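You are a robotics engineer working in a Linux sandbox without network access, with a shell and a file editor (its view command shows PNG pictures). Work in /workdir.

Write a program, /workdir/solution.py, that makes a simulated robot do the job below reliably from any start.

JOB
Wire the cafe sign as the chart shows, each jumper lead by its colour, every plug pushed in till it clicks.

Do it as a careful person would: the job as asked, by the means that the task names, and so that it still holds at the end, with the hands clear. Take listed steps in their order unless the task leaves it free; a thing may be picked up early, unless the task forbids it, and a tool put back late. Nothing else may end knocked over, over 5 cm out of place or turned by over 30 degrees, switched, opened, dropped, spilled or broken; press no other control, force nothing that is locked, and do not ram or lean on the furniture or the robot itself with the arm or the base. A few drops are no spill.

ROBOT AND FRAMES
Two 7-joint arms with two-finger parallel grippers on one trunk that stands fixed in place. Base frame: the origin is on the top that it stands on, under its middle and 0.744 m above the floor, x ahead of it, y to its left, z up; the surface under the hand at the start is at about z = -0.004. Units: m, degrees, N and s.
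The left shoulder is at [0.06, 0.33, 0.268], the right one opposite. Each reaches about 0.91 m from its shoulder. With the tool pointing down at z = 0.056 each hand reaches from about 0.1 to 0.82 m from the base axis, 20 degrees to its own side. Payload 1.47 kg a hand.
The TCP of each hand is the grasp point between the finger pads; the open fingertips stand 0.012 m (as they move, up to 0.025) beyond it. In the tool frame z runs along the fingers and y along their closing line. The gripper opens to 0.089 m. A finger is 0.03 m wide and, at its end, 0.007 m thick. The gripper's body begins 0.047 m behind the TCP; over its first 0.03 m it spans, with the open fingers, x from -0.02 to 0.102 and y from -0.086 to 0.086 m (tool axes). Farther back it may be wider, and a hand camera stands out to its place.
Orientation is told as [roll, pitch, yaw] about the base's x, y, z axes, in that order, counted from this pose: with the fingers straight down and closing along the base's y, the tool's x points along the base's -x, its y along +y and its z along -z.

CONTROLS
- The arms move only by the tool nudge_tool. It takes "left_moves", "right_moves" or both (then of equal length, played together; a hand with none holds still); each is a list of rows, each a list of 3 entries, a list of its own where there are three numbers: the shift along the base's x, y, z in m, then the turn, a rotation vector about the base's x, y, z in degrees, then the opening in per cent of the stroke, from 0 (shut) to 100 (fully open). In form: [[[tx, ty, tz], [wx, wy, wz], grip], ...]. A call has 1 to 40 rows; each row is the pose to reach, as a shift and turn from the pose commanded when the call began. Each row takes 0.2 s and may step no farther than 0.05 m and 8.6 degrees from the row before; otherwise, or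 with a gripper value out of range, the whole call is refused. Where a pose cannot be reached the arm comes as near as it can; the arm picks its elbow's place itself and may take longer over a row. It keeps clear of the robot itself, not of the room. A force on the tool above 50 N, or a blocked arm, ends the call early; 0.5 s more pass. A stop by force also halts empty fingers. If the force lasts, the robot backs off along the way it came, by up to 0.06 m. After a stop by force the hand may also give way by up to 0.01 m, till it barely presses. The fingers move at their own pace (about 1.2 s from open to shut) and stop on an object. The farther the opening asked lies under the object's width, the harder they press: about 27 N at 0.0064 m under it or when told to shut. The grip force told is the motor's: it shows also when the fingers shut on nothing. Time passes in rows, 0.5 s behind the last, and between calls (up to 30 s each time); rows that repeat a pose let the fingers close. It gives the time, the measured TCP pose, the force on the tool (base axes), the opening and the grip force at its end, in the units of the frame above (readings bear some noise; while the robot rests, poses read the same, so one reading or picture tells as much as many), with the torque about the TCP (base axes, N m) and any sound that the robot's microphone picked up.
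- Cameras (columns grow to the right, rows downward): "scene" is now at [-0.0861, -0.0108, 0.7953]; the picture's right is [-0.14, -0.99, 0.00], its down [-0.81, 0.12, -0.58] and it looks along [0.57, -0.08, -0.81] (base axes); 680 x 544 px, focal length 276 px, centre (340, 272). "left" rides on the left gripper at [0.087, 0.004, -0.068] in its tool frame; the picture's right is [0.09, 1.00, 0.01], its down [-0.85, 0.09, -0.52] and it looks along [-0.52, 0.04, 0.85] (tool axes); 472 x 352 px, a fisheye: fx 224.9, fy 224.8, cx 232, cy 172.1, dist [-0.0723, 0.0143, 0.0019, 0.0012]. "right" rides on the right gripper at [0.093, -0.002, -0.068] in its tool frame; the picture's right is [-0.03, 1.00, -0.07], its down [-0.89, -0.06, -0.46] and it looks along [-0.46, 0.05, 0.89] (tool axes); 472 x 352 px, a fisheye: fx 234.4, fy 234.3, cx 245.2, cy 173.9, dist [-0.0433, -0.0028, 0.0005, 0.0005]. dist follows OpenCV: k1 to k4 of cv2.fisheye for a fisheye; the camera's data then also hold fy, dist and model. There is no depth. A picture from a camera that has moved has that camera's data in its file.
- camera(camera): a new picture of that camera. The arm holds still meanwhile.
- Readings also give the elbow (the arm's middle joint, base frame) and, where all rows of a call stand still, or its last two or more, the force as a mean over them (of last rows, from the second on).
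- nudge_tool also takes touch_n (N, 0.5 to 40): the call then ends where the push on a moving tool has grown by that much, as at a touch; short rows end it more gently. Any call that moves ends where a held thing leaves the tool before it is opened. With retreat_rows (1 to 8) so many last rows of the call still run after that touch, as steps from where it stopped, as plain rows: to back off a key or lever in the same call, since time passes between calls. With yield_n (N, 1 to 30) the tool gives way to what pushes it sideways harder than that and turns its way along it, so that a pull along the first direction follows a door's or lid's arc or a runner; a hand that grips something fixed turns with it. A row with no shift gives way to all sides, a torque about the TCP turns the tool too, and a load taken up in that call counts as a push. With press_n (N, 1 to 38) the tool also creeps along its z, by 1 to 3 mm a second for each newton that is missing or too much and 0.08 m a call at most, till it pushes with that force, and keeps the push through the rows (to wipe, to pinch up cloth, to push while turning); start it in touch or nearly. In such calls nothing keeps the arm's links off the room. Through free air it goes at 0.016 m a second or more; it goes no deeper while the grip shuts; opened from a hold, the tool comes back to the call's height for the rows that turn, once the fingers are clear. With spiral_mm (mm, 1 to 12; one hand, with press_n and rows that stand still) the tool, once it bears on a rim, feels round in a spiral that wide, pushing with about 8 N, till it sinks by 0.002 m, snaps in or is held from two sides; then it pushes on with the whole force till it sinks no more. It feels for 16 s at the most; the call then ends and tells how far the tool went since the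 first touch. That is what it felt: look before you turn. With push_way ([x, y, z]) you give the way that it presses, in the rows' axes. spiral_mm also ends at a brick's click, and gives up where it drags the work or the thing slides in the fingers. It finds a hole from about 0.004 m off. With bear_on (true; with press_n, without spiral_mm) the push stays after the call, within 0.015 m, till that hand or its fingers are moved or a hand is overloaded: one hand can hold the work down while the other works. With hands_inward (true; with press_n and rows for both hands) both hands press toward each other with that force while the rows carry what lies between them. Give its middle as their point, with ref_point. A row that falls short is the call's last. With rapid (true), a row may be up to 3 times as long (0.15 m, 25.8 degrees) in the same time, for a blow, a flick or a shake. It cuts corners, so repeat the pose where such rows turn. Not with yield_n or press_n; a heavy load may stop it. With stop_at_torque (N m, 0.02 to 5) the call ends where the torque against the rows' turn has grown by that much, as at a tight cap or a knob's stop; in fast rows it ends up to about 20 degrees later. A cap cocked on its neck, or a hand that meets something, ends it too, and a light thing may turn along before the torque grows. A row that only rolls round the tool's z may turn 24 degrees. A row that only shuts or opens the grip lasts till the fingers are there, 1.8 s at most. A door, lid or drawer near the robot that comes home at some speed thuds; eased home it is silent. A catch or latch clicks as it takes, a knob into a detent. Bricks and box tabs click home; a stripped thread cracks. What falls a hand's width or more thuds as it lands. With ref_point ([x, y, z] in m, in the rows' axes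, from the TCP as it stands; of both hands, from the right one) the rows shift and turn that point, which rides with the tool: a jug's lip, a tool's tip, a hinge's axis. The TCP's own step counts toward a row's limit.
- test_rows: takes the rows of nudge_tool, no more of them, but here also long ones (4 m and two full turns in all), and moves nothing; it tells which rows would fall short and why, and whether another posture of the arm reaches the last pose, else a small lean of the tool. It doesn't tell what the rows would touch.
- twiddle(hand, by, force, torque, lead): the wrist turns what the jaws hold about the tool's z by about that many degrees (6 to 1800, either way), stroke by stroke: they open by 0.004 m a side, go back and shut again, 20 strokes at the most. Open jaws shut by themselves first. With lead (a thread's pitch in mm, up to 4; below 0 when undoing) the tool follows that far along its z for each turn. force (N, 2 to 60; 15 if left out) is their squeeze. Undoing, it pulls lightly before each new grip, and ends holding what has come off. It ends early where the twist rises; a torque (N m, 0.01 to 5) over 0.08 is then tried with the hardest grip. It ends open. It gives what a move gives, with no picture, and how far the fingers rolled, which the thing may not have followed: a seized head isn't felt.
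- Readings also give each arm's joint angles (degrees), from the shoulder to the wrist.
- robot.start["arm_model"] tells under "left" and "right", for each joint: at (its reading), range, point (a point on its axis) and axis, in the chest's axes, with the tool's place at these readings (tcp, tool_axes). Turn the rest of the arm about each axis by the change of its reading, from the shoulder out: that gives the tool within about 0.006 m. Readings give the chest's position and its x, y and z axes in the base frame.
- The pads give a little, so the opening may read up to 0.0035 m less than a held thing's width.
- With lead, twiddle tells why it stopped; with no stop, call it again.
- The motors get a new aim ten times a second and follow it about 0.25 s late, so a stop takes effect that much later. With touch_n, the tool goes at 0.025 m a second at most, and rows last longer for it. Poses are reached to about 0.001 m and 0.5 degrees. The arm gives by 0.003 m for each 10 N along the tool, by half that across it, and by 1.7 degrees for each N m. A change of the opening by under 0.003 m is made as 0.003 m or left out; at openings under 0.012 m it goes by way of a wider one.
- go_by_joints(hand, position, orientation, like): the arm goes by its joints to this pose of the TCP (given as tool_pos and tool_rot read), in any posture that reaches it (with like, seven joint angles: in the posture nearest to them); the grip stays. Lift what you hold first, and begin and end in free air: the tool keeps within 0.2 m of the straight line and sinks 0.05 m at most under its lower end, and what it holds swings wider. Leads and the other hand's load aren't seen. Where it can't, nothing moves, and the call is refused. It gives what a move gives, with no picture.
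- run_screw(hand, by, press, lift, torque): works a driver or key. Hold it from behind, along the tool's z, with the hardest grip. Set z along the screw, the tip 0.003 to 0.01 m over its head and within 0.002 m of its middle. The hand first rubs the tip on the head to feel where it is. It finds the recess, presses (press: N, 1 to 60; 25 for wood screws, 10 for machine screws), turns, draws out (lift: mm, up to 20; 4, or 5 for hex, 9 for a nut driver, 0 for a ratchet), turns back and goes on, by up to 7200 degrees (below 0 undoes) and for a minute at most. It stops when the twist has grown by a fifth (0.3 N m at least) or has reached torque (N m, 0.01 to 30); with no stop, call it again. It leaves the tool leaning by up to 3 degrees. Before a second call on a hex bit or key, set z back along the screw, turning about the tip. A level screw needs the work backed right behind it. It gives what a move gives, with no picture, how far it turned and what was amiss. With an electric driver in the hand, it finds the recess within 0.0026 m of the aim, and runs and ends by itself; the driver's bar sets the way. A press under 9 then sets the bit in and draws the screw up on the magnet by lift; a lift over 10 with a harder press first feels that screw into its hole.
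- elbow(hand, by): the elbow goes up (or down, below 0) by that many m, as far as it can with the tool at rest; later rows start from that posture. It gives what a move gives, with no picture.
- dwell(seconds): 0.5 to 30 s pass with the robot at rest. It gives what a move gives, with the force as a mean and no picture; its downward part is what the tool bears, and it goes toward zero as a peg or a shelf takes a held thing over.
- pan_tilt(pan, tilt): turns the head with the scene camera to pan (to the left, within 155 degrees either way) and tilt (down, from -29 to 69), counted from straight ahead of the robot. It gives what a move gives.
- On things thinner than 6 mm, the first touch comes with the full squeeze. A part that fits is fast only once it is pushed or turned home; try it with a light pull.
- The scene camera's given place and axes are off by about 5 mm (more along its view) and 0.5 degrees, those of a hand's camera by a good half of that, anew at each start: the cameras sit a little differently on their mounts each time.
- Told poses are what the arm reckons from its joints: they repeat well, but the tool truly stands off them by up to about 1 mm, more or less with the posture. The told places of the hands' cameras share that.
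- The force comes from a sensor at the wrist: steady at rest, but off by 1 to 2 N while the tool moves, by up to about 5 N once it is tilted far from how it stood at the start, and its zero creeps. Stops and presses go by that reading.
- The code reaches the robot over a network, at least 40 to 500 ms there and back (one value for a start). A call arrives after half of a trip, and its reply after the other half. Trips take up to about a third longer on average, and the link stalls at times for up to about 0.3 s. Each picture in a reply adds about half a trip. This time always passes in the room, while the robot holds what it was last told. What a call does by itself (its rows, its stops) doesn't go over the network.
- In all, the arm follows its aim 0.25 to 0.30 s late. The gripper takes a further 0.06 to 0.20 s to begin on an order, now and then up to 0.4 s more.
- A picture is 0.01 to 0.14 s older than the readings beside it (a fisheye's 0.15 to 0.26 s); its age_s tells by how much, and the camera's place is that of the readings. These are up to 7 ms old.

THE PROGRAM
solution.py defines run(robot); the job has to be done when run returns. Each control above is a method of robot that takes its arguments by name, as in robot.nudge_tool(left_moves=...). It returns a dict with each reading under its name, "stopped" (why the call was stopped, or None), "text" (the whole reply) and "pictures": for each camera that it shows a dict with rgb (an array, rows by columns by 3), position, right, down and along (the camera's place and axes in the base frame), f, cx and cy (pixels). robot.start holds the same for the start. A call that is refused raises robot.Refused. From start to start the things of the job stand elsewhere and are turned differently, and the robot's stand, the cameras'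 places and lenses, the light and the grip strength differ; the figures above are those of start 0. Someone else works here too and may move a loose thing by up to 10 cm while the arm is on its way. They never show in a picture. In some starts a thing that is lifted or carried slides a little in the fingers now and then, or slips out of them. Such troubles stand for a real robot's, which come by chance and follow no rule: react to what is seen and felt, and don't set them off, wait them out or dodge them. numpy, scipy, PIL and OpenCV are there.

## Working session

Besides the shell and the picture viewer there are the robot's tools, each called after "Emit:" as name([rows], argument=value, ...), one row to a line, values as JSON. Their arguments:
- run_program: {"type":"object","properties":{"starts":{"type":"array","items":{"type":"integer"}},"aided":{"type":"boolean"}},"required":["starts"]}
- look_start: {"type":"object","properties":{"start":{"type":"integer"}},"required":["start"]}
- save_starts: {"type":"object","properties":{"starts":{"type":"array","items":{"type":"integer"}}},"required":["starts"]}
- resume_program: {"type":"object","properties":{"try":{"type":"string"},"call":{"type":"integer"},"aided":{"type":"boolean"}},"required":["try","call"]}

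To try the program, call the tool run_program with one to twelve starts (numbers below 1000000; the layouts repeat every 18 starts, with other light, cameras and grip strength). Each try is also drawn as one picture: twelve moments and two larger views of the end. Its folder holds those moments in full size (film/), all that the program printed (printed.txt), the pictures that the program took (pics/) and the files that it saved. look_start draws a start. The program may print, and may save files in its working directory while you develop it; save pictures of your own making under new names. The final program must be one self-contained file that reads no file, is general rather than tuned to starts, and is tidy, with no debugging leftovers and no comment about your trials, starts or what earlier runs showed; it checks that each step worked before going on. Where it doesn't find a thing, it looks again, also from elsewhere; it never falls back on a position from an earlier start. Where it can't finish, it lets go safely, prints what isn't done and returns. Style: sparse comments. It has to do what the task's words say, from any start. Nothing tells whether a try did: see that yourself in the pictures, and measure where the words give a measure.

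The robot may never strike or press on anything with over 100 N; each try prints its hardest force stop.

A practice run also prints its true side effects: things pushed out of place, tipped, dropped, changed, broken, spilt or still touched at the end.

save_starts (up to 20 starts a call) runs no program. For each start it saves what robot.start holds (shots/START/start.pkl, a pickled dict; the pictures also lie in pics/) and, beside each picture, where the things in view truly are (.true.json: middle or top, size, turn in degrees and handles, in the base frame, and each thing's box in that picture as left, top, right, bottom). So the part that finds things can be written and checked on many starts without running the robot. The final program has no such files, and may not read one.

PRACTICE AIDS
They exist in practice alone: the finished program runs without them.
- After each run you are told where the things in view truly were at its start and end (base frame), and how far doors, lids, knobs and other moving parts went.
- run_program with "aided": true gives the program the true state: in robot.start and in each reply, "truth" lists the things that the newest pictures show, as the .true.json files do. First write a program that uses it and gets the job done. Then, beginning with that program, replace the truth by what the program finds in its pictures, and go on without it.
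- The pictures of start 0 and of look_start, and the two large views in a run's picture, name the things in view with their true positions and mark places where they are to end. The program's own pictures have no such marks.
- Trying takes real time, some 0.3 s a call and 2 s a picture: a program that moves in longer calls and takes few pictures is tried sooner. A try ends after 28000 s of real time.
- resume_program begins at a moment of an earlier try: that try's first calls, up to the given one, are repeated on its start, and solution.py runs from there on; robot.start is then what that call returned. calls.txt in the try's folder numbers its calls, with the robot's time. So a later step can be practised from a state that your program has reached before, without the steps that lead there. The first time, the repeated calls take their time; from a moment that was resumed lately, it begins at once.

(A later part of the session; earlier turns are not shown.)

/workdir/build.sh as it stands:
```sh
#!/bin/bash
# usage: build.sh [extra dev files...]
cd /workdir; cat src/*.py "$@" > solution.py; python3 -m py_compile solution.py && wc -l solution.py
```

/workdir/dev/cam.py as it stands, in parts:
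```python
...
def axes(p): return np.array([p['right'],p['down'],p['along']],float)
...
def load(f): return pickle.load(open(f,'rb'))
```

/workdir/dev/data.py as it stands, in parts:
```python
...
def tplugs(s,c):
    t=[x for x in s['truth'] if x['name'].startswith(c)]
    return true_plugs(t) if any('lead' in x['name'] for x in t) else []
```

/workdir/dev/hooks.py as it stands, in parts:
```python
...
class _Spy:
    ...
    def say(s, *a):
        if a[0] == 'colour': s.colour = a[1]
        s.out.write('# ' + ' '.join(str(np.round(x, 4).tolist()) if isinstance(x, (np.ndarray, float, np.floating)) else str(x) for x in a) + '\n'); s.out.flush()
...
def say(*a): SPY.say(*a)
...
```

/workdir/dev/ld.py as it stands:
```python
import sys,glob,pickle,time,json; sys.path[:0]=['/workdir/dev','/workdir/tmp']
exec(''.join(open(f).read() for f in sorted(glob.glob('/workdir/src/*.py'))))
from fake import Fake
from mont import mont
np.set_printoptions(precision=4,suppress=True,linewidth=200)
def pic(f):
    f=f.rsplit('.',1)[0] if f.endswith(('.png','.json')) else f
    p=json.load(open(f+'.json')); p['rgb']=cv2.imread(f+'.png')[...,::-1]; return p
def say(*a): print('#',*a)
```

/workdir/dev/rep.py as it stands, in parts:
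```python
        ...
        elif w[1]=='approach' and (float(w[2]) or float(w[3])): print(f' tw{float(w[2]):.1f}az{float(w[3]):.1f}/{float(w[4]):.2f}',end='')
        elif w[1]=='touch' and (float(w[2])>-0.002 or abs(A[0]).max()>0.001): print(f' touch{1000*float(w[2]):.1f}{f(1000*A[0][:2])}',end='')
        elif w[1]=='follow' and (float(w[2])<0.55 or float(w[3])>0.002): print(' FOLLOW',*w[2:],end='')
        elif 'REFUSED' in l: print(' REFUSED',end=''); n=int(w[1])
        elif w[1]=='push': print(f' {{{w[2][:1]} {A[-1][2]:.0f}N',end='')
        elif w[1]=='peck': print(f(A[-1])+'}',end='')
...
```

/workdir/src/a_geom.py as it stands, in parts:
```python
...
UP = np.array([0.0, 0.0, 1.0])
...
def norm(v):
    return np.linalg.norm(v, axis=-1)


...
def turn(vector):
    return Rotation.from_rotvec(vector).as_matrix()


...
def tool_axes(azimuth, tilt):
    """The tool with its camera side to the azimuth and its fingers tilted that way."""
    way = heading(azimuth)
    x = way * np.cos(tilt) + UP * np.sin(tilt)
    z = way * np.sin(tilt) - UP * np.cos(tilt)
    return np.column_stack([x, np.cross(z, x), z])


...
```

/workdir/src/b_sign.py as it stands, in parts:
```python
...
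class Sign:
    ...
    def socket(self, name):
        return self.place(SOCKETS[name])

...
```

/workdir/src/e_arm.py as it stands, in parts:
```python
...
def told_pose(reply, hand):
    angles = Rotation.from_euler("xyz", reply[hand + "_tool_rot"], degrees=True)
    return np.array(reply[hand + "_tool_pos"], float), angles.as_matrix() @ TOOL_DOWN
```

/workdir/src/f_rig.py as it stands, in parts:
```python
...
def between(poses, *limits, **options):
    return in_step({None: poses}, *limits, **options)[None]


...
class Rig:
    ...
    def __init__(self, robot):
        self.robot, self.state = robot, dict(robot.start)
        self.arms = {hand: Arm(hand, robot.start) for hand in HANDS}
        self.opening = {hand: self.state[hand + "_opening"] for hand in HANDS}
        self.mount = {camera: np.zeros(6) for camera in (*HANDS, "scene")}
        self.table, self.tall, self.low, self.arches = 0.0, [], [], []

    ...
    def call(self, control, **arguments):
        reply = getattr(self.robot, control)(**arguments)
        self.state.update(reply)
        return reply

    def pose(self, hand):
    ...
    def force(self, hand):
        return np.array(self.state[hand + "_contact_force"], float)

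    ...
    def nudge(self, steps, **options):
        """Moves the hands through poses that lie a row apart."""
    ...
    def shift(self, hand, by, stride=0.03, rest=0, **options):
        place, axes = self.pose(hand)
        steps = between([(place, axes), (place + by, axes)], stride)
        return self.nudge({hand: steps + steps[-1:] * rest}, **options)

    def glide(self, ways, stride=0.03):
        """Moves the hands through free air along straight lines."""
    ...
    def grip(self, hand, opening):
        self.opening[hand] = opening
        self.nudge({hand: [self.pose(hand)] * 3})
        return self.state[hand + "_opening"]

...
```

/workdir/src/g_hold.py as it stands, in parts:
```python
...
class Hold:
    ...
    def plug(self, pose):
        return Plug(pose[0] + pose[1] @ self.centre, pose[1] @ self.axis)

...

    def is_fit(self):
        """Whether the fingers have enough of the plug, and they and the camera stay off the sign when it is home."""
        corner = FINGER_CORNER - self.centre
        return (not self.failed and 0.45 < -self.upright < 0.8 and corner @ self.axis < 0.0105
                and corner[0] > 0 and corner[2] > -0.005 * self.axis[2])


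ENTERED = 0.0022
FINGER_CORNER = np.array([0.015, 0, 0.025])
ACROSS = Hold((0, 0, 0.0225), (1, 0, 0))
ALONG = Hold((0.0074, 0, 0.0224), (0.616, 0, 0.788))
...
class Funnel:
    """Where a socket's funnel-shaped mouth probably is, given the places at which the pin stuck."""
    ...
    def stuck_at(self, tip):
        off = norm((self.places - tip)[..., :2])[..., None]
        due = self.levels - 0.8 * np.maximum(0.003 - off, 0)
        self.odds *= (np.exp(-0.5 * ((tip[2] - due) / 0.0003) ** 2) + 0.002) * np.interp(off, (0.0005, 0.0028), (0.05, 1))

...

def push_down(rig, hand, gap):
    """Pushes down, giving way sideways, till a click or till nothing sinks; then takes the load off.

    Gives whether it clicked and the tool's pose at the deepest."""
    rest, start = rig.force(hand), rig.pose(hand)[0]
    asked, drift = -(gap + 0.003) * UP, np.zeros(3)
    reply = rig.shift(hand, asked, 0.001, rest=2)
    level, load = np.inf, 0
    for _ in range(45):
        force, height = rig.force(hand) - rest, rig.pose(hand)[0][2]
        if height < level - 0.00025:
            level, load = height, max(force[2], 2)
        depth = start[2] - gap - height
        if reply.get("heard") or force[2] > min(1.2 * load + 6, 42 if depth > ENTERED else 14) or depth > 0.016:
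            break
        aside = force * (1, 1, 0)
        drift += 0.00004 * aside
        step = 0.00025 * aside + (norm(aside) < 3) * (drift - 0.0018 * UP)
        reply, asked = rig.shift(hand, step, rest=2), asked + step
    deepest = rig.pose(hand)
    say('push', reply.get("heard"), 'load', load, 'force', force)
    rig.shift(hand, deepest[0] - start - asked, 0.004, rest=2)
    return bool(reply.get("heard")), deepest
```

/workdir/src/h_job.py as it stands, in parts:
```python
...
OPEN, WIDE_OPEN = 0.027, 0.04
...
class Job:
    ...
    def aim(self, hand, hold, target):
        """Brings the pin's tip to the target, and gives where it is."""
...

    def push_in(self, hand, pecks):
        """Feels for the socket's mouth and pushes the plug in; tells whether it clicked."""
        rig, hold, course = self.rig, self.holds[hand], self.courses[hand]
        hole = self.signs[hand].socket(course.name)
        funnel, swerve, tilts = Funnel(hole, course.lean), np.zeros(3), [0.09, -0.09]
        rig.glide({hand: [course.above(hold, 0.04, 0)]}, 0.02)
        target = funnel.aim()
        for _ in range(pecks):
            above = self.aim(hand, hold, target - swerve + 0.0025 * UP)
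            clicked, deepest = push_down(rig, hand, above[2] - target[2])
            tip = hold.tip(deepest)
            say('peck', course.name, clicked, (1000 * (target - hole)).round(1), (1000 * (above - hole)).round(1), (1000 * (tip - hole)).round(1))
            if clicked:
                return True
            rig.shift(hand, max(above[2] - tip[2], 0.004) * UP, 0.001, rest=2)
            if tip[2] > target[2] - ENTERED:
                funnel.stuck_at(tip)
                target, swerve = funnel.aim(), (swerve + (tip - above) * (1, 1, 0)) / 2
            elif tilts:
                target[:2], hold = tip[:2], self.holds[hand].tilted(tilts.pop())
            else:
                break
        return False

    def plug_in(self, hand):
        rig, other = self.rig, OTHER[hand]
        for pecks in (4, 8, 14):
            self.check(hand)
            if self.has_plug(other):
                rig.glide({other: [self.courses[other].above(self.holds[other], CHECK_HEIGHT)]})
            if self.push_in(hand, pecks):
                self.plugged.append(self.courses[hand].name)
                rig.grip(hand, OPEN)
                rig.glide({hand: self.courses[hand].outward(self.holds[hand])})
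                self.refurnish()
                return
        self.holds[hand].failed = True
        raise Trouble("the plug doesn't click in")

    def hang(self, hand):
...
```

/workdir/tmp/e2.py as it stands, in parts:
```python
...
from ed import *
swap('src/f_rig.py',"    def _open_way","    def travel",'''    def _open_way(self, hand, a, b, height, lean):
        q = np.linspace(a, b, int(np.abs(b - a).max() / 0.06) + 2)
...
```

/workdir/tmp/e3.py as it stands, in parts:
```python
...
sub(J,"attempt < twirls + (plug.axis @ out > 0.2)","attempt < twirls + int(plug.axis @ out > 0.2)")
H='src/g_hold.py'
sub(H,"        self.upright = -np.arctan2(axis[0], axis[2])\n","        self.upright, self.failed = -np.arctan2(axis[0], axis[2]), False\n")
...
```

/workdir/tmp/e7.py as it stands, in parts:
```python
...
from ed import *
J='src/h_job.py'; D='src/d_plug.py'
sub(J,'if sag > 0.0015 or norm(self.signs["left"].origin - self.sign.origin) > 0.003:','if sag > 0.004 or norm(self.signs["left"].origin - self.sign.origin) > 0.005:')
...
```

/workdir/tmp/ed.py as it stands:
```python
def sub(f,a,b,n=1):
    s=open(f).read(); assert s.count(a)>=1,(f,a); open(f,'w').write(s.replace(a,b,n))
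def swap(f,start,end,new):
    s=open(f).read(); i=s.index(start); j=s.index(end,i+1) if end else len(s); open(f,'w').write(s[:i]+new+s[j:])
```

```bash
cd /workdir && sed -i "s/elif w\[1\]=='touch' and (/elif w[1]=='touch' and A and (/" dev/rep.py && python3 dev/rep.py runs/020_start15 runs/020_start13 | sed 's/ hover[^H]*//; s/ HANG[^ ]* [^ ]* [^ ]* t[0-9]* s[0-9.]*/ H/g' | cut -c1-900
```

```text
== runs/020_start15
red@78HANG[0.0 0.4 0.8]T2 t5 s0.86 H heldl[0.9 2.6 1.2]T3t1s57 heldr[0.2 -0.2 -0.7]T1t2s61 {s 9N[0.6 0.2 -7.9]} heldl[0.7 2.6 1.0]T2t0s63 {s 10N[0.3 1.1 -7.8]}
yellow@165HANG[-0.8 -0.8 -0.6]T9 t10 s0.68 H heldl[0.6 0.4 0.3]T1t5s52 heldr[1.3 1.2 -0.9]T1t4s56 {s 18N[1.4 0.5 -9.4]} heldl[0.5 0.7 0.0]T4t1s53 {s 14N[0.6 1.3 -7.9]}
green@260HANG[0.7 0.7 -0.6]T10 t11 s0.57 H heldl[0.6 1.1 2.1]T5t0s47 heldr[0.2 0.3 0.0]T1t2s58 {s 16N[-1.1 0.7 -8.6]} heldl[0.8 0.9 1.8]T5t0s49 {N 37N[0.6 1.3 -6.4]} {N 9N[2.6 0.6 -6.0]} {N 11N[5.2 0.5 -4.9]} FOLLOW 0.07270000129938126 0.1615 heldl[-0.3 -0.1 1.1]T9t5s44 {N 16N[0.8 -0.0 1.3]} {N 14N[-0.6 -2.7 1.4]} {N 14N[0.2 2.5 1.4]} {N 14N[-1.6 0.4 1.3]} {N 14N[2.9 1.4 1.2]} {N 12N[2.6 5.3 1.1]} {N 15N[2.5 -1.9 1.1]} {N 14N[-2.2 -5.5 1.4]} FOLLOW 0.7178000211715698 0.0144 heldl[1.0 0.1 0.4]T4t0s52 {s 15N[1.4 -1.1 -8.5]}
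blue@491HANG[1.0 0.3 -1.0]T5 t4 s0.78 H heldl[1.0 1.3 0.8]T5t3s59 heldr[-0.6 0.3 0.7]T3t2s47 {s 12N[-1.1 0.3 -8.1]} heldl[0.4 1.0 1.5]T6t1s69 {N 14N[0.1 -1.3 -2.7]} {N 14N[0.2 -1.3 -3.0]} {N 15N[0.7 1.9 0.7]} {N 15N[0.1 -1.6 -3.0]} heldl[0.7 0.4 1.4]T7t0s67 {N 15N[0.6 -1.7 -2.6]} {N 17N[0.3 -1.9 -2.9]} {N 15N[-0.9 1.6 0.8]} {N 16N[0.3 -1.4 -3.1]} {N 16N[-0.9 1.8 0.6]} {N 15N[-0.1 -1.4 -3.6]} {N 12N[-2.4 0.3 -2.9]} {N 16N[-2.2 -1.7 0.3]} FOLLOW 0.6373999714851379 0.0047 heldl[0.7 0.7 0.5]T7t0s65 {s 26N[-0.0 -1.3 -10]}
white@732HANG[0.0 -0.2 0.5]T3 t3 s0.41 H heldl[0.9 0.8 0.2]T4t2s28 heldr[-0.3 0.2 0.6]T1t1s27 {s 9N[-0.6 0.3 -7.7]} heldl[0.6 1.6 -0.6]T6t1s12 {s 16N[0.7 0.2 -11]}
== runs/020_start13
red@76HANG[0.5 0.2 1.0]T6 t7 s0.82 H heldl[0.7 1.0 0.8]T2t0s59 heldr[-0.4 -0.6 0.3]T2t1s63 {s 15N[-0.3 0.8 -8.3]} heldl[0.3 0.2 1.0]T2t0s62 {N 15N[0.6 -0.4 -0.9]} {s 18N[-0.4 0.0 -8.4]}
yellow@173HANG[0.3 0.6 -0.9]T4 t4 s0.70 H heldl[-0.3 -1.3 -0.3]T1t0s53 heldr[-0.1 0.5 0.3]T0t1s56 {s 13N[0.2 0.1 -7.9]} heldl[0.0 -0.3 -0.2]T1t0s58 {s 16N[0.5 -0.5 -10]}
green@267HANG[0.4 0.2 -0.2]T5 t5 s0.66 H heldl[1.3 1.6 0.8]T3t2s50 heldr[-0.6 -0.3 1.1]T1t2s57 {s 11N[-0.1 -0.2 -6.9]} heldl[1.9 2.3 0.1]T3t1s61 {s 14N[2.0 2.2 -9.6]}
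blue@363
white@1897HANG[1.3 0.2 0.3]T4 t4 s0.41 H heldl[0.7 -0.2 0.4]T1t0s38 heldr[-0.7 -0.2 -4.5]T0t2s24 {N 16N[-0.1 0.2 0.3]} {N 14N[2.2 -0.8 0.6]} {s 12N[-2.4 0.9 -6.8]} heldl[0.3 0.1 -1.4]T1t0s14 {s 8N[-0.4 0.1 -8.2]}
```

```bash
cd /workdir && grep -n "^# peck" runs/020_start15/trace.txt | sed -n '6,8p;19,22p' | cut -c1-30; python3 - <<'E'
import re
L=open('/workdir/runs/020_start15/trace.txt').read().split('\n')
P=[i for i,l in enumerate(L) if l.startswith('# peck')]
def show(a,b):
    for l in L[a:b]:
        l=re.sub(r' t=\S+ nudge_tool left ','',l); l=re.sub(r' op .*\| ',' ',l); print(l.replace(', ',',').replace('0.','.')[:140])
show(P[5]-17,P[6]+1); print(); show(P[18]-8,P[19]+1)
E
```

```text
442:# peck FLASHER 2 False [0.
458:# peck FLASHER 2 False [0.
472:# peck FLASHER 2 False [2.
729:# peck FLASHER 3 False [0.
743:# peck FLASHER 3 False [0.
752:# peck FLASHER 3 False [0.
763:# peck FLASHER 3 False [-0
349 [.5775,-.0006,.0766] [.2,-38.0,-105.4] F[-.7,1.8,1.1] [.472,-.071,.049]y-15t2 [.574,-.011,.054]y-105t5
350 [.5773,-.0003,.0764] [.5,-38.1,-105.6] F[.2,.5,11.1] [.472,-.071,.049]y-15t1 [.574,-.011,.054]y-105t5
351 [.5773,-.0003,.0759] [.5,-38.2,-105.6] F[-1.0,1.2,14.1] [.472,-.071,.049]y-15t1 [.574,-.011,.053]y-105t5
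352 [.5773,-.0002,.0755] [.8,-38.4,-105.8] F[-.3,.0,15.2] [.472,-.071,.049]y-15t1 [.574,-.011,.053]y-105t5
353 [.5773,-.0002,.075] [.8,-38.5,-105.9] F[-1.4,.4,17.9] [.472,-.071,.049]y-15t1 [.574,-.011,.052]y-106t6
354 [.577,-.0003,.075] [1.0,-38.5,-106.0] F[-.7,.4,19.3] [.472,-.071,.049]y-15t1 [.574,-.011,.052]y-106t6
355 [.5769,-.0003,.0749] [1.2,-38.5,-106.1] F[.3,-.2,19.9] [.472,-.071,.049]y-15t1 [.574,-.011,.052]y-106t6
356 [.5769,-.0002,.0749] [1.2,-38.6,-106.1] F[-1.3,.6,23.3] [.472,-.071,.049]y-15t1 [.574,-.011,.052]y-106t6
357 [.5768,-.0002,.0748] [1.4,-38.6,-106.2] F[-1.0,.4,25.8] [.472,-.071,.049]y-15t1 [.574,-.011,.052]y-106t6
358 [.5766,-.0001,.0728] [1.8,-38.7,-106.5] F[1.4,-1.7,25.2] [.472,-.071,.049]y-15t1 [.574,-.011,.05]y-106t6
359 [.5766,-.0001,.0728] [1.8,-38.7,-106.5] F[-.1,-.9,28.0] [.472,-.071,.049]y-15t1 [.574,-.011,.05]y-106t6
360 [.5765,-.0001,.0728] [1.9,-38.7,-106.6] F[.4,-.8,3.5] [.472,-.071,.049]y-15t1 [.574,-.011,.05]y-106t6
361 [.5765,-.0001,.0727] [2.0,-38.7,-106.7] F[-.5,-.7,32.1] [.472,-.071,.049]y-15t1 [.574,-.011,.05]y-106t6
362 [.5764,-.0001,.0727] [2.2,-38.8,-106.7] F[-.1,.5,34.8] [.472,-.071,.049]y-16t1 [.574,-.011,.05]y-106t6
363 [.5763,-.0,.0726] [2.4,-39.0,-106.9] F[.2,-.5,37.2] [.472,-.071,.049]y-16t1 [.574,-.011,.05]y-106t6
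# push None load 25.3 force [-.2,-.5,37.3]
364 [.5775,-.0011,.0726] [.2,-37.9,-105.4] F[3.2,-3.2,-.1] [.472,-.071,.049]y-16t1 [.574,-.011,.05]y-105t5
# peck FLASHER 2 False [.0,.0,-.6] [.2,.1,1.7] [.6,1.3,-6.4]
365 [.5752,.0013,.0725] [-.3,-37.6,-104.7] F[4.3,-1.8,-11.2] [.47,-.07,.049]y-15t1 [.572,-.009,.05]y-105t4
366 [.5754,-.0058,.0838] [.0,-32.8,-105.2] F[-1.5,1.7,-13.6] [.47,-.072,.054]y-16t2 [.573,-.014,.06]y-105t0
367 [.5761,-.0063,.0835] [.2,-33.1,-105.3] F[-2.0,-1.2,-13.5] [.47,-.072,.054]y-16t2 [.573,-.014,.06]y-105t0
368 [.5763,-.0063,.0823] [.2,-32.8,-105.1] F[-1.2,-2.8,-13.4] [.47,-.072,.053]y-16t2 [.574,-.015,.059]y-105t0
369 [.5763,-.0055,.0823] [.3,-32.9,-105.2] F[-1.1,-3.5,-13.3] [.471,-.072,.053]y-16t2 [.574,-.014,.059]y-105t0
370 [.5775,-.0049,.0774] [.5,-32.9,-105.2] F[.2,-2.9,-12.3] [.472,-.072,.05]y-16t1 [.575,-.013,.054]y-105t1
371 [.5777,-.0051,.075] [.5,-32.9,-105.2] F[.0,-2.9,-12.7] [.473,-.072,.049]y-16t1 [.575,-.013,.051]y-105t0
372 [.578,-.0053,.0739] [.5,-33.0,-105.3] F[.1,-3.5,-11.9] [.473,-.072,.049]y-16t1 [.576,-.013,.051]y-105t1
373 [.5782,-.0053,.0739] [.2,-33.0,-105.2] F[-4.0,-2.1,-7.6] [.473,-.072,.049]y-16t1 [.576,-.013,.051]y-105t0
374 [.5781,-.0052,.0739] [.4,-33.0,-105.3] F[-2.4,-2.9,-8.2] [.473,-.072,.049]y-16t1 [.576,-.013,.051]y-105t0
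375 [.5781,-.0052,.0739] [.4,-33.1,-105.3] F[-3.8,-2.0,-5.2] [.473,-.072,.049]y-16t1 [.576,-.013,.051]y-105t0
376 [.578,-.0051,.0739] [.6,-33.1,-105.4] F[-1.6,-2.9,-6.0] [.473,-.072,.049]y-16t1 [.576,-.013,.051]y-105t0
377 [.5779,-.005,.0739] [.9,-33.2,-105.5] F[-1.1,-3.3,-4.0] [.473,-.072,.049]y-16t1 [.576,-.013,.051]y-105t1
# push None load 2 force [.0,.2,9.3]
378 [.5782,-.0053,.074] [.3,-32.9,-105.2] F[-1.3,-3.6,-12.7] [.473,-.072,.049]y-16t1 [.576,-.013,.051]y-105t0
# peck FLASHER 2 False [.6,1.3,-.6] [.7,.4,2.3] [2.6,.6,-6.0]

592 [.5929,.0334,.0789] [-3.8,-36.9,-117.7] F[-.5,.1,5.0] [.488,.018,.048]y-30t1 [.588,.026,.056]y-83t6
593 [.593,.033,.0785] [-3.6,-37.0,-117.8] F[.3,-.1,7.2] [.488,.018,.048]y-30t1 [.588,.026,.055]y-83t6
594 [.5927,.0321,.0777] [-3.4,-36.9,-118.0] F[-.7,-1.0,8.7] [.488,.018,.048]y-30t1 [.588,.025,.055]y-83t6
595 [.5927,.0318,.0775] [-3.4,-36.9,-117.9] F[-1.6,.1,1.6] [.488,.018,.048]y-30t1 [.588,.025,.054]y-83t6
596 [.5926,.0319,.077] [-3.5,-36.9,-117.9] F[-2.1,1.0,13.3] [.488,.018,.048]y-30t1 [.588,.025,.054]y-83t6
597 [.5924,.032,.0767] [-3.2,-36.9,-118.0] F[-.9,.3,14.5] [.488,.018,.048]y-30t1 [.588,.025,.054]y-83t6
# push None load 14.5 force [-1.1,.4,14.5]
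598 [.5925,.0316,.0768] [-3.7,-36.6,-117.8] F[.3,-.7,.4] [.488,.018,.048]y-30t1 [.588,.025,.054]y-83t6
# peck FLASHER 3 False [.0,.0,-.6] [-.2,.4,2.1] [.1,-1.3,-2.7]
599 [.5926,.0315,.0813] [-3.7,-36.5,-117.7] F[.4,.1,-.4] [.488,.018,.048]y-30t1 [.588,.025,.058]y-83t6
600 [.592,.034,.0809] [-3.6,-37.0,-117.9] F[.5,.0,-.5] [.488,.018,.048]y-30t1 [.587,.027,.058]y-83t6
601 [.5933,.0346,.0801] [-3.7,-36.5,-117.8] F[.6,.2,-.5] [.488,.018,.048]y-30t1 [.588,.028,.057]y-83t6
602 [.5917,.0339,.0802] [-3.7,-36.5,-117.8] F[.6,.1,-.2] [.488,.018,.048]y-30t1 [.587,.027,.057]y-83t6
603 [.593,.0346,.0803] [-3.6,-37.0,-117.9] F[.1,-.1,.2] [.488,.018,.048]y-30t1 [.588,.028,.057]y-84t6
604 [.5935,.0342,.0798] [-3.3,-37.2,-118.0] F[.3,.1,5.7] [.488,.018,.048]y-30t1 [.588,.027,.057]y-84t6
605 [.5935,.0335,.0789] [-3.2,-37.3,-118.1] F[-.2,-.7,8.5] [.488,.018,.048]y-30t1 [.588,.026,.056]y-84t5
606 [.5936,.0335,.0788] [-3.3,-37.4,-118.1] F[-.9,.3,1.3] [.488,.018,.048]y-30t1 [.588,.026,.056]y-84t5
607 [.5934,.0331,.0784] [-3.3,-37.4,-118.1] F[-2.1,1.0,13.0] [.488,.018,.048]y-30t1 [.588,.026,.056]y-84t5
608 [.5925,.0325,.0764] [-2.9,-37.5,-118.3] F[.3,-1.6,11.3] [.488,.018,.048]y-30t1 [.588,.025,.054]y-84t5
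609 [.5927,.0325,.0763] [-3.1,-37.6,-118.3] F[-2.1,-.4,14.5] [.488,.018,.048]y-30t1 [.588,.025,.053]y-84t5
# push None load 11.1 force [-2.2,-.3,14.3]
610 [.5927,.0321,.0764] [-3.5,-37.1,-117.9] F[.8,-1.3,.3] [.488,.018,.048]y-30t1 [.588,.025,.053]y-84t6
# peck FLASHER 3 False [.1,.3,-1.5] [.4,1.3,.9] [.2,-1.3,-3.0]
```

```bash
cd /workdir && cat dev/truth.py; cat > tmp/tq.py <<'E'
exec(open('/workdir/dev/data.py').read())
run,hand,col,a,b=sys.argv[1:6]
log=pickle.load(open(f'runs/{run}/log.pkl','rb')); T=None
for n,name,kw,rep in log[:int(b)+1]:
    if isinstance(rep,str): continue
    if n<int(a) or name!='nudge_tool': continue
    p,R=told_pose(rep,hand); F=np.array(rep[hand+'_contact_force']); M=np.array(rep[hand+'_ft_torque'])
    if T is None: T=(F,M)
    F=F-T[0]; M=M-T[1]
    P=tplugs({'truth':rep.get('truth') or []},col)
    if not P: continue
    q=min(P,key=lambda q:norm(q.centre-p)); tip=q.centre+0.017*q.axis
    Mt=M-np.cross(tip-p,F); y=R[:,1]; x=np.cross(y,-UP)
    print(n,'F',np.round([F@x,F@y,F[2]],1),'M',np.round([Mt@x,Mt@y],3),'raw',M.round(2),'axis',np.degrees([q.axis@x,q.axis@y]).round(1),'z',round(p[2]*1000,1))
E
python3 tmp/tq.py 020_start15 left green 343 366 | sed 's/  */ /g'; python3 tmp/tq.py 020_start15 left blue 603 610| sed 's/  */ /g'
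```

```text
def true_plugs(things):
    lead = [t for t in things if 'lead' in t['name']][0]; out = []
    for t in things:
        if 'plug' in t['name']:
            c = np.array(t['centre']); a = heading(np.radians(t['yaw'] - 90)); tl = np.radians(t['tilt'])
            opts = [s * a * np.sin(tl) + z * UP * np.cos(tl) for s in (1, -1) for z in (-1, 1)]
            d = [norm(np.array(lead['corners']) - (c - 0.02 * o)).min() for o in opts]
            o = opts[int(np.argmin(d))] if min(d) < 0.012 else max(opts[::2], key=lambda o: o @ (c - lead['centre']))
            out.append(Plug(c, o))
    return out
343 F [0. 0. 0.] M [0. 0.] raw [0. 0. 0.] axis [ 0. -5.2] z 82.0
344 F [-0. 0.3 0.2] M [0.04 0.027] raw [ 0.03 0.02 -0.02] axis [-0. 4.8] z 80.9
345 F [0.2 0.7 4.7] M [ 0.036 -0.048] raw [-0.08 0.04 -0.01] axis [-0. -5.1] z 79.2
346 F [ 0.8 -1.6 8.3] M [ 0.032 -0.028] raw [-0.05 0.13 -0.04] axis [-0. -5.] z 78.9
347 F [ 1.2 -3. 11.6] M [ 0.034 -0.013] raw [-0.04 0.2 -0.07] axis [ 0.1 -5. ] z 78.6
348 F [0.9 0.1 7.8] M [-0.004 0.049] raw [0. 0.01 0. ] axis [-0. -5.2] z 77.0
349 F [ 1.4 -1.2 10.4] M [ 0.01 -0.027] raw [-0.06 0.1 -0.03] axis [-0. -5.2] z 76.6
350 F [ 0.4 0.1 11.4] M [0.013 0.009] raw [-0.09 0.06 -0.01] axis [-0. -5.4] z 76.4
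351 F [ 0.8 -1.3 14.4] M [-0.001 0.005] raw [-0.1 0.11 -0.02] axis [-0. -5.4] z 75.9
352 F [-0.2 -0.2 15.5] M [0.002 0.005] raw [-0.16 0.09 -0.02] axis [-0. -5.6] z 75.5
353 F [-0.1 -1.3 18.2] M [-0.006 0.018] raw [-0.16 0.14 -0.04] axis [ 0.1 -6.6] z 75.0
354 F [ 0.1 -0.6 19.6] M [ 0.026 -0.041] raw [-0.22 0.16 -0.05] axis [ 0.1 -6.8] z 75.0
355 F [-0.2 0.6 20.2] M [ 0.083 -0.015] raw [-0.23 0.1 -0.03] axis [-0.1 5.1] z 74.9
356 F [ 0.1 -1.1 23.6] M [0.071 0.008] raw [-0.22 0.15 -0.04] axis [-0.1 5.1] z 74.9
357 F [-0. -0.6 26.1] M [0.107 0.056] raw [-0.2 0.16 -0.05] axis [-0.1 4.9] z 74.8
358 F [-1.4 2.4 25.5] M [0.086 0.092] raw [-0.25 0.03 -0.01] axis [-0.1 4.6] z 72.8
359 F [-1. 0.8 28.3] M [0.07 0.118] raw [-0.23 0.07 0.01] axis [-0.1 4.6] z 72.8
360 F [-0.8 1.3 30.8] M [0.114 0.12 ] raw [-0.24 0.09 -0.02] axis [-0.1 4.5] z 72.8
361 F [-0.9 0.5 32.4] M [0.102 0.18 ] raw [-0.2 0.1 -0.01] axis [-0.1 4.4] z 72.7
362 F [ 0.3 0.8 35.1] M [0.123 0.115] raw [-0.24 0.12 -0.03] axis [-0.1 4.3] z 72.7
363 F [-0.6 1.5 37.5] M [0.103 0.142] raw [-0.29 0.08 -0.01] axis [-0.1 4.1] z 72.6
364 F [-2.4 3.9 0.2] M [0.004 0.084] raw [-0.05 -0.14 0.06] axis [-0. -5.2] z 72.6
365 F [ -0.8 4.6 -10.9] M [0.078 0.048] raw [ 0.1 -0.15 0.03] axis [ 0. -3.8] z 72.5
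366 F [ 1.1 -2. -13.3] M [ 0.022 -0.021] raw [ 0.16 0.06 -0.06] axis [ 0. -0.] z 83.8
603 F [0. 0. 0.] M [0. 0.] raw [0. 0. 0.] axis [3.5 7.7] z 80.3
604 F [ 0.3 -0.2 5.5] M [ 0.002 -0.012] raw [-0.04 0.02 0. ] axis [3.5 7.5] z 79.8
605 F [-0.7 -0.3 8.3] M [0.029 0.001] raw [-0.07 0.07 -0.01] axis [2.9 6.6] z 78.9
606 F [-0.2 -1.5 10.1] M [ 0.031 -0.044] raw [-0.08 0.13 0. ] axis [2.9 6.6] z 78.8
607 F [-0.2 -3. 12.8] M [ 0.003 -0.042] raw [-0.08 0.16 0. ] axis [2.9 6.6] z 78.4
608 F [-1.2 0.5 11.1] M [ 0.019 -0.057] raw [-0.18 0.07 0.02] axis [2.9 6.3] z 76.4
609 F [-1.4 -2.4 14.3] M [0.027 0.015] raw [-0.09 0.15 0. ] axis [2.9 6.5] z 76.3
610 F [-0.7 1.2 0.1] M [ 0.009 -0.041] raw [-0.08 0. 0.02] axis [3.5 7.6] z 76.4
```

```bash
cd /workdir && cat > tmp/e8.py <<'E'
import sys; sys.path.insert(0,'tmp')
from ed import *
J='src/h_job.py'; H='src/g_hold.py'; R='src/f_rig.py'
sub(R,'''        self.state.update(reply)
''','''        self.state.update(reply)
        self.clicked |= any(sound in str(reply.get("heard")) for sound in ("snap", "click"))
''')
sub(R,"self.robot, self.state = robot, dict(robot.start)","self.robot, self.state, self.clicked = robot, dict(robot.start), False")
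sub(H,"ENTERED = 0.0022\n","""# The tilts that a plug which sticks in its socket is rocked to, and how hard it is pushed at each.
ROCKING = [(0, 20), (0.07, 20), (-0.07, 20), (0, 30), (0.06, 30), (0.13, 30), (-0.09, 30), (-0.03, 42), (0.05, 42)]
""")
swap(H,"def push_down(",None,'''def push_down(rig, hand, hold, level):
    """Pushes a plug down, giving way sideways, till it clicks or sticks; then takes the load off.

    Gives where the pin's tip got to, and whether that is inside a hole in a top at about this level."""
    rest, (start, axes) = rig.force(hand), rig.pose(hand)
    asked, drift = (level - 0.003 - hold.tip((start, axes))[2]) * UP, np.zeros(3)
    rig.shift(hand, asked, 0.001, rest=2)
    stage, touch = 0, -np.inf
    for _ in range(80):
        force, (place, axes) = rig.force(hand) - rest, rig.pose(hand)
        tip = hold.tip((place, axes))
        if force[2] > 2.5:
            touch = max(touch, tip[2])
        depth = max(level - tip[2], 2 * (touch - tip[2]))
        if rig.clicked or level - tip[2] > 0.016 or (force[2] > 14 and depth < ENTERED):
            break
        aside, rock = force * (1, 1, 0), np.eye(3)
        if force[2] < ROCKING[stage][1]:
            drift += 0.00004 * aside
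            step = 0.00025 * aside + (norm(aside) < 3) * (drift - 0.0018 * UP)
        elif stage < (2 if depth < 2 * ENTERED else len(ROCKING) - 1):
            stage += 1
            rock = turn((ROCKING[stage][0] - ROCKING[stage - 1][0]) * axes[:, 1])
            step = tip + rock @ (place - tip) - place
        else:
            break
        rig.nudge({hand: between([(place, axes), (place + step, rock @ axes)], swing=0.03) + [(place + step, rock @ axes)] * 2})
        asked += step
    say('push', 's' if rig.clicked else 'N', 'stage', stage, 'force', force)
    rig.shift(hand, rig.pose(hand)[0] - start - asked, 0.004, rest=2)
    return tip, depth > ENTERED
''')
sub(H,"FINGER_CORNER = ","ENTERED = 0.0022\nFINGER_CORNER = ")
swap(J,"    def push_in(self","    def plug_in",'''    def push_in(self, hand, pecks):
        """Feels for the socket's mouth and pushes the plug in; tells whether the socket has it."""
        rig, hold, course = self.rig, self.holds[hand], self.courses[hand]
        hole = self.signs[hand].socket(course.name)
        funnel, swerve, jams = Funnel(hole, course.lean), np.zeros(3), 0
        rig.glide({hand: [course.above(hold, 0.04, 0)]}, 0.02)
        rig.clicked = False
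        for _ in range(pecks):
            target = funnel.aim()
            above = self.aim(hand, hold, target - swerve + 0.0025 * UP)
            tip, entered = push_down(rig, hand, hold, target[2])
            say('peck', course.name, rig.clicked, (1000 * (target - hole)).round(1), (1000 * (above - hole)).round(1), (1000 * (tip - hole)).round(1))
            if rig.clicked:
                return True
            deepest = rig.pose(hand)
            if rig.shift(hand, max(above[2] - tip[2], 0.004) * UP, 0.0007, rest=2, touch_n=8)["stopped"]:
                return self.push_on(hand, deepest)
            funnel.stuck_at(tip)
            swerve, jams = (swerve + (tip - above) * (1, 1, 0)) / 2, jams + entered
            if jams > 1:
                break
        return False

    def push_on(self, hand, pose):
        """Takes a fresh grip of a plug that is fast in its socket without a click, and pushes again."""
        rig, hold = self.rig, self.holds[hand]
        for _ in range(3):
            rig.glide({hand: [pose] * 3})
            rig.grip(hand, OPEN)
            rig.glide({hand: [ALONG.pose(hold.plug(pose).centre + 0.001 * UP, self.courses[hand].lean)] * 3})
            rig.grip(hand, 0)
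            push_down(rig, hand, ALONG, ALONG.tip(rig.pose(hand))[2] + 0.006)
            hold, pose = ALONG, rig.pose(hand)
            if rig.clicked:
                return True
        print(f"Not sure: the {self.colour} plug holds in {self.courses[hand].name} but didn't click.")
        return True

''')
sub('dev/rep.py',"print(f' {{{w[2][:1]} {A[-1][2]:.0f}N',end='')","print(f' {{{w[2][:1]}{w[4] if w[3]==\"stage\" else \"\"} {A[-1][2]:.0f}N',end='')")
E
python3 tmp/e8.py && python3 - <<'E'
exec(open('/workdir/dev/ld.py').read())
a=tool_axes(0.3,-0.66); b=turn(0.07*a[:,1])@a; print(np.degrees(np.arccos(-a[2,2])),np.degrees(np.arccos(-b[2,2])))
E
grep -n "tilted" src/*.py; ./build.sh dev/hooks.py; grep "^# held green left\|^# held blue left\|^# colour" -B1 runs/020_start15/trace.txt | grep -v "^--" | cut -c1-30 | tr '\n' ' '
```

```text
37.81521447863433 33.80450991271857
src/a_geom.py:63:    """The tool with its camera side to the azimuth and its fingers tilted that way."""
src/g_hold.py:35:    def tilted(self, angle):
1704 solution.py
# [('red', 'SUPPLY', 'FLASHER  # colour red 165 t=320.2 nudge_tool left  [ # colour yellow 260 t=534.3 nudge_tool left  [ # colour green # follow 0.7206000089645386 0. # held green left [0.5786, 0.0 # follow 0.7145000100135803 0. # held green left [0.5788, 0.0 # follow 0.07270000129938126 0 # held green left [0.5767, 0.0 # follow 0.714900016784668 0.0 # held green left [0.589, 0.00 491 t=979.1 nudge_tool left  [ # colour blue # follow 0.6449999809265137 0. # held blue left [0.598, 0.043 # follow 0.6446999907493591 0. # held blue left [0.5984, 0.04 # follow 0.6567000150680542 0. # held blue left [0.5967, 0.04 # follow 0.6503999829292297 0. # held blue left [0.5947, 0.04 732 t=1448.1 nudge_tool left   # colour white 
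```

```bash
cd /workdir && python3 - <<'E'
import sys; sys.path.insert(0,'tmp')
from ed import *
swap('src/g_hold.py',"    def tilted","    def is_fit","")
E
./build.sh dev/hooks.py
```

```text
1700 solution.py
```

Emit:
run_program(starts=[1003,2003,3007,4005], aided=true)

```text
start 1003: the program ran to its end; ended at 1333 s after 683 calls; force stops 0; side effects: none; picture: runs/021_start1003/film.png
truly, at the start (base frame, m): red jumper lead middle [0.452, -0.31, 0.001]; red jumper plug middle [0.575, -0.326, 0.004], turned 93.0 degrees; red jumper plug middle [0.324, -0.3, 0.004], turned 86.0 degrees; yellow jumper lead middle [0.481, 0.349, 0.001]; yellow jumper plug middle [0.605, 0.373, 0.004], turned 112.0 degrees; yellow jumper plug middle [0.37, 0.379, 0.004], turned 58.0 degrees; green jumper lead middle [0.436, -0.413, 0.001]; green jumper plug middle [0.557, -0.389, 0.004], turned 127.0 degrees; green jumper plug middle [0.31, -0.409, 0.004], turned 72.0 degrees; blue jumper lead middle [0.483, 0.302, 0.001]; blue jumper plug middle [0.598, 0.259, 0.004], turned 72.0 degrees; blue jumper plug middle [0.354, 0.301, 0.004], turned 105.0 degrees; white jumper lead middle [0.423, -0.255, 0.001]; white jumper plug middle [0.535, -0.28, 0.004], turned 36.0 degrees; white jumper plug middle [0.298, -0.286, 0.004], turned 116.0 degrees; wiring chart middle [0.168, 0.025, 0.127], turned 88.0 degrees
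truly, at the end (base frame, m): red jumper lead middle [0.506, -0.076, 0.115]; red jumper plug middle [0.492, -0.11, 0.052], turned -31.0 degrees; red jumper plug middle [0.52, -0.034, 0.051], turned -32.0 degrees; yellow jumper lead middle [0.47, -0.053, 0.108]; yellow jumper plug middle [0.523, 0.009, 0.051], turned 149.0 degrees; yellow jumper plug middle [0.419, -0.096, 0.051], turned 134.0 degrees; green jumper lead middle [0.49, 0.011, 0.105]; green jumper plug middle [0.424, -0.012, 0.051], turned -45.0 degrees; green jumper plug middle [0.526, 0.046, 0.052], turned 150.0 degrees; blue jumper lead middle [0.477, 0.064, 0.111]; blue jumper plug middle [0.528, 0.082, 0.051], turned 150.0 degrees; blue jumper plug middle [0.43, 0.07, 0.052], turned 134.0 degrees; white jumper lead middle [0.475, 0.136, 0.118]; white jumper plug middle [0.435, 0.154, 0.051], turned -121.0 degrees; white jumper plug middle [0.53, 0.119, 0.051], turned -86.0 degrees; beige parts tray middle [0.49, 0.374, 0.001], turned 80.0 degrees
green: the plug sits badly in the fingers

start 2003: the program ran to its end; ended at 2469 s after 1387 calls; force stops 138, the hardest at 62 N; side effects: none; picture: runs/021_start2003/film.png
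truly, at the start (base frame, m): red jumper lead middle [0.379, -0.396, 0.006]; red jumper plug middle [0.507, -0.405, 0.009], turned 82.0 degrees; red jumper plug middle [0.259, -0.416, 0.009], turned 135.0 degrees; yellow jumper lead middle [0.463, 0.362, 0.005]; yellow jumper plug middle [0.578, 0.33, 0.009], turned 68.0 degrees; yellow jumper plug middle [0.358, 0.303, 0.009], turned 153.0 degrees; green jumper lead middle [0.391, -0.496, 0.005]; green jumper plug middle [0.507, -0.458, 0.009], turned 104.0 degrees; green jumper plug middle [0.283, -0.524, 0.009], turned 130.0 degrees; blue jumper lead middle [0.467, 0.243, 0.005]; blue jumper plug middle [0.589, 0.262, 0.009], turned 93.0 degrees; blue jumper plug middle [0.352, 0.251, 0.009], turned 59.0 degrees; white jumper lead middle [0.389, -0.367, 0.005]; white jumper plug middle [0.511, -0.378, 0.009], turned 74.0 degrees; white jumper plug middle [0.264, -0.383, 0.009], turned 99.0 degrees; cafe sign board middle [0.458, -0.058, 0.023], turned 89.0 degrees
truly, at the end (base frame, m): red jumper lead middle [0.505, -0.16, 0.118]; red jumper plug middle [0.505, -0.204, 0.059], turned -60.0 degrees; red jumper plug middle [0.532, -0.121, 0.06], turned -8.0 degrees; yellow jumper lead middle [0.481, -0.141, 0.117]; yellow jumper plug middle [0.425, -0.192, 0.06], turned -60.0 degrees; yellow jumper plug middle [0.533, -0.075, 0.06], turned -74.0 degrees; green jumper lead middle [0.473, -0.072, 0.108]; green jumper plug middle [0.428, -0.102, 0.06], turned -130.0 degrees; green jumper plug middle [0.534, -0.035, 0.06], turned -21.0 degrees; blue jumper lead middle [0.481, -0.017, 0.119]; blue jumper plug middle [0.535, 0.005, 0.061], turned 113.0 degrees; blue jumper plug middle [0.429, -0.012, 0.061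], turned 132.0 degrees; white jumper lead middle [0.481, 0.052, 0.07]; white jumper plug middle [0.432, 0.078, 0.06], turned -45.0 degrees; white jumper plug middle [0.535, 0.044, 0.061], turned -135.0 degrees; black parts tray middle [0.401, -0.422, 0.006], turned 99.0 degrees
white: the plug doesn't click in
white: the plug doesn't click in

start 3007: the program ran to its end; ended at 1078 s after 656 calls; force stops 0; side effects: none; picture: runs/021_start3007/film.png
truly, at the start (base frame, m): red jumper lead middle [0.465, -0.393, -0.001]; red jumper plug middle [0.588, -0.348, 0.003], turned 124.0 degrees; red jumper plug middle [0.341, -0.408, 0.003], turned 112.0 degrees; yellow jumper lead middle [0.422, 0.359, -0.001]; yellow jumper plug middle [0.546, 0.371, 0.003], turned 85.0 degrees; yellow jumper plug middle [0.305, 0.38, 0.003], turned 71.0 degrees; green jumper lead middle [0.5, -0.428, -0.001]; green jumper plug middle [0.613, -0.413, 0.003], turned 91.0 degrees; green jumper plug middle [0.39, -0.46, 0.003], turned 106.0 degrees; blue jumper lead middle [0.404, 0.274, -0.001]; blue jumper plug middle [0.531, 0.29, 0.003], turned 111.0 degrees; blue jumper plug middle [0.29, 0.276, 0.003], turned 123.0 degrees; white jumper lead middle [0.462, -0.312, -0.001]; white jumper plug middle [0.583, -0.296, 0.003], turned 72.0 degrees; white jumper plug middle [0.341, -0.342, 0.003], turned 98.0 degrees; black parts tray middle [0.464, -0.385, -0.001], turned 100.0 degrees
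truly, at the end (base frame, m): red jumper lead middle [0.545, -0.13, 0.108]; red jumper plug middle [0.549, -0.17, 0.052], turned -19.0 degrees; red jumper plug middle [0.564, -0.086, 0.052], turned 28.0 degrees; yellow jumper lead middle [0.519, -0.112, 0.109]; yellow jumper plug middle [0.559, -0.041, 0.052], turned 109.0 degrees; yellow jumper plug middle [0.47, -0.168, 0.052], turned 121.0 degrees; green jumper lead middle [0.512, -0.041, 0.106]; green jumper plug middle [0.555, -0.001, 0.052], turned 91.0 degrees; green jumper plug middle [0.46, -0.081, 0.052], turned 150.0 degrees; blue jumper lead middle [0.502, 0.007, 0.103]; blue jumper plug middle [0.55, 0.037, 0.052], turned 75.0 degrees; blue jumper plug middle [0.45, 0.007, 0.053], turned 121.0 degrees; white jumper lead middle [0.498, 0.088, 0.121]; white jumper plug middle [0.441, 0.094, 0.052], turned -61.0 degrees; white jumper plug middle [0.546, 0.075, 0.052], turned -120.0 degrees; black parts tray middle [0.464, -0.385, -0.001], turned 100.0 degrees
green: the plug sits badly in the fingers

start 4005: the program ran to its end; ended at 1137 s after 584 calls; force stops 0; side effects: none; picture: runs/021_start4005/film.png
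truly, at the start (base frame, m): red jumper lead middle [0.476, -0.279, 0.004]; red jumper plug middle [0.59, -0.242, 0.007], turned 82.0 degrees; red jumper plug middle [0.362, -0.33, 0.007], turned 106.0 degrees; yellow jumper lead middle [0.352, 0.499, 0.004]; yellow jumper plug middle [0.476, 0.497, 0.007], turned 102.0 degrees; yellow jumper plug middle [0.225, 0.475, 0.007], turned 113.0 degrees; green jumper lead middle [0.476, -0.314, 0.005]; green jumper plug middle [0.594, -0.359, 0.007], turned 81.0 degrees; green jumper plug middle [0.35, -0.297, 0.007], turned 101.0 degrees; blue jumper lead middle [0.362, 0.395, 0.004]; blue jumper plug middle [0.485, 0.411, 0.007], turned 108.0 degrees; blue jumper plug middle [0.245, 0.416, 0.007], turned 68.0 degrees; white jumper lead middle [0.453, -0.202, 0.004]; white jumper plug middle [0.577, -0.166, 0.008], turned 96.0 degrees; white jumper plug middle [0.336, -0.19, 0.007], turned 83.0 degrees; cafe sign board middle [0.443, 0.102, 0.02], turned 98.0 degrees
truly, at the end (base frame, m): red jumper lead middle [0.513, -0.001, 0.117]; red jumper plug middle [0.511, -0.03, 0.057], turned -60.0 degrees; red jumper plug middle [0.523, 0.054, 0.056], turned 60.0 degrees; yellow jumper lead middle [0.468, 0.036, 0.112]; yellow jumper plug middle [0.517, 0.098, 0.056], turned 164.0 degrees; yellow jumper plug middle [0.433, -0.032, 0.057], turned 150.0 degrees; green jumper lead middle [0.462, 0.093, 0.115]; green jumper plug middle [0.511, 0.137, 0.057], turned 115.0 degrees; green jumper plug middle [0.42, 0.055, 0.056], turned 111.0 degrees; blue jumper lead middle [0.463, 0.165, 0.114]; blue jumper plug middle [0.506, 0.175, 0.056], turned 95.0 degrees; blue jumper plug middle [0.408, 0.141, 0.056], turned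 151.0 degrees; white jumper lead middle [0.436, 0.214, 0.12]; white jumper plug middle [0.395, 0.227, 0.057], turned -94.0 degrees; white jumper plug middle [0.501, 0.214, 0.057], turned -30.0 degrees; beige parts tray middle [0.362, 0.476, 0.004], turned 92.0 degrees
```

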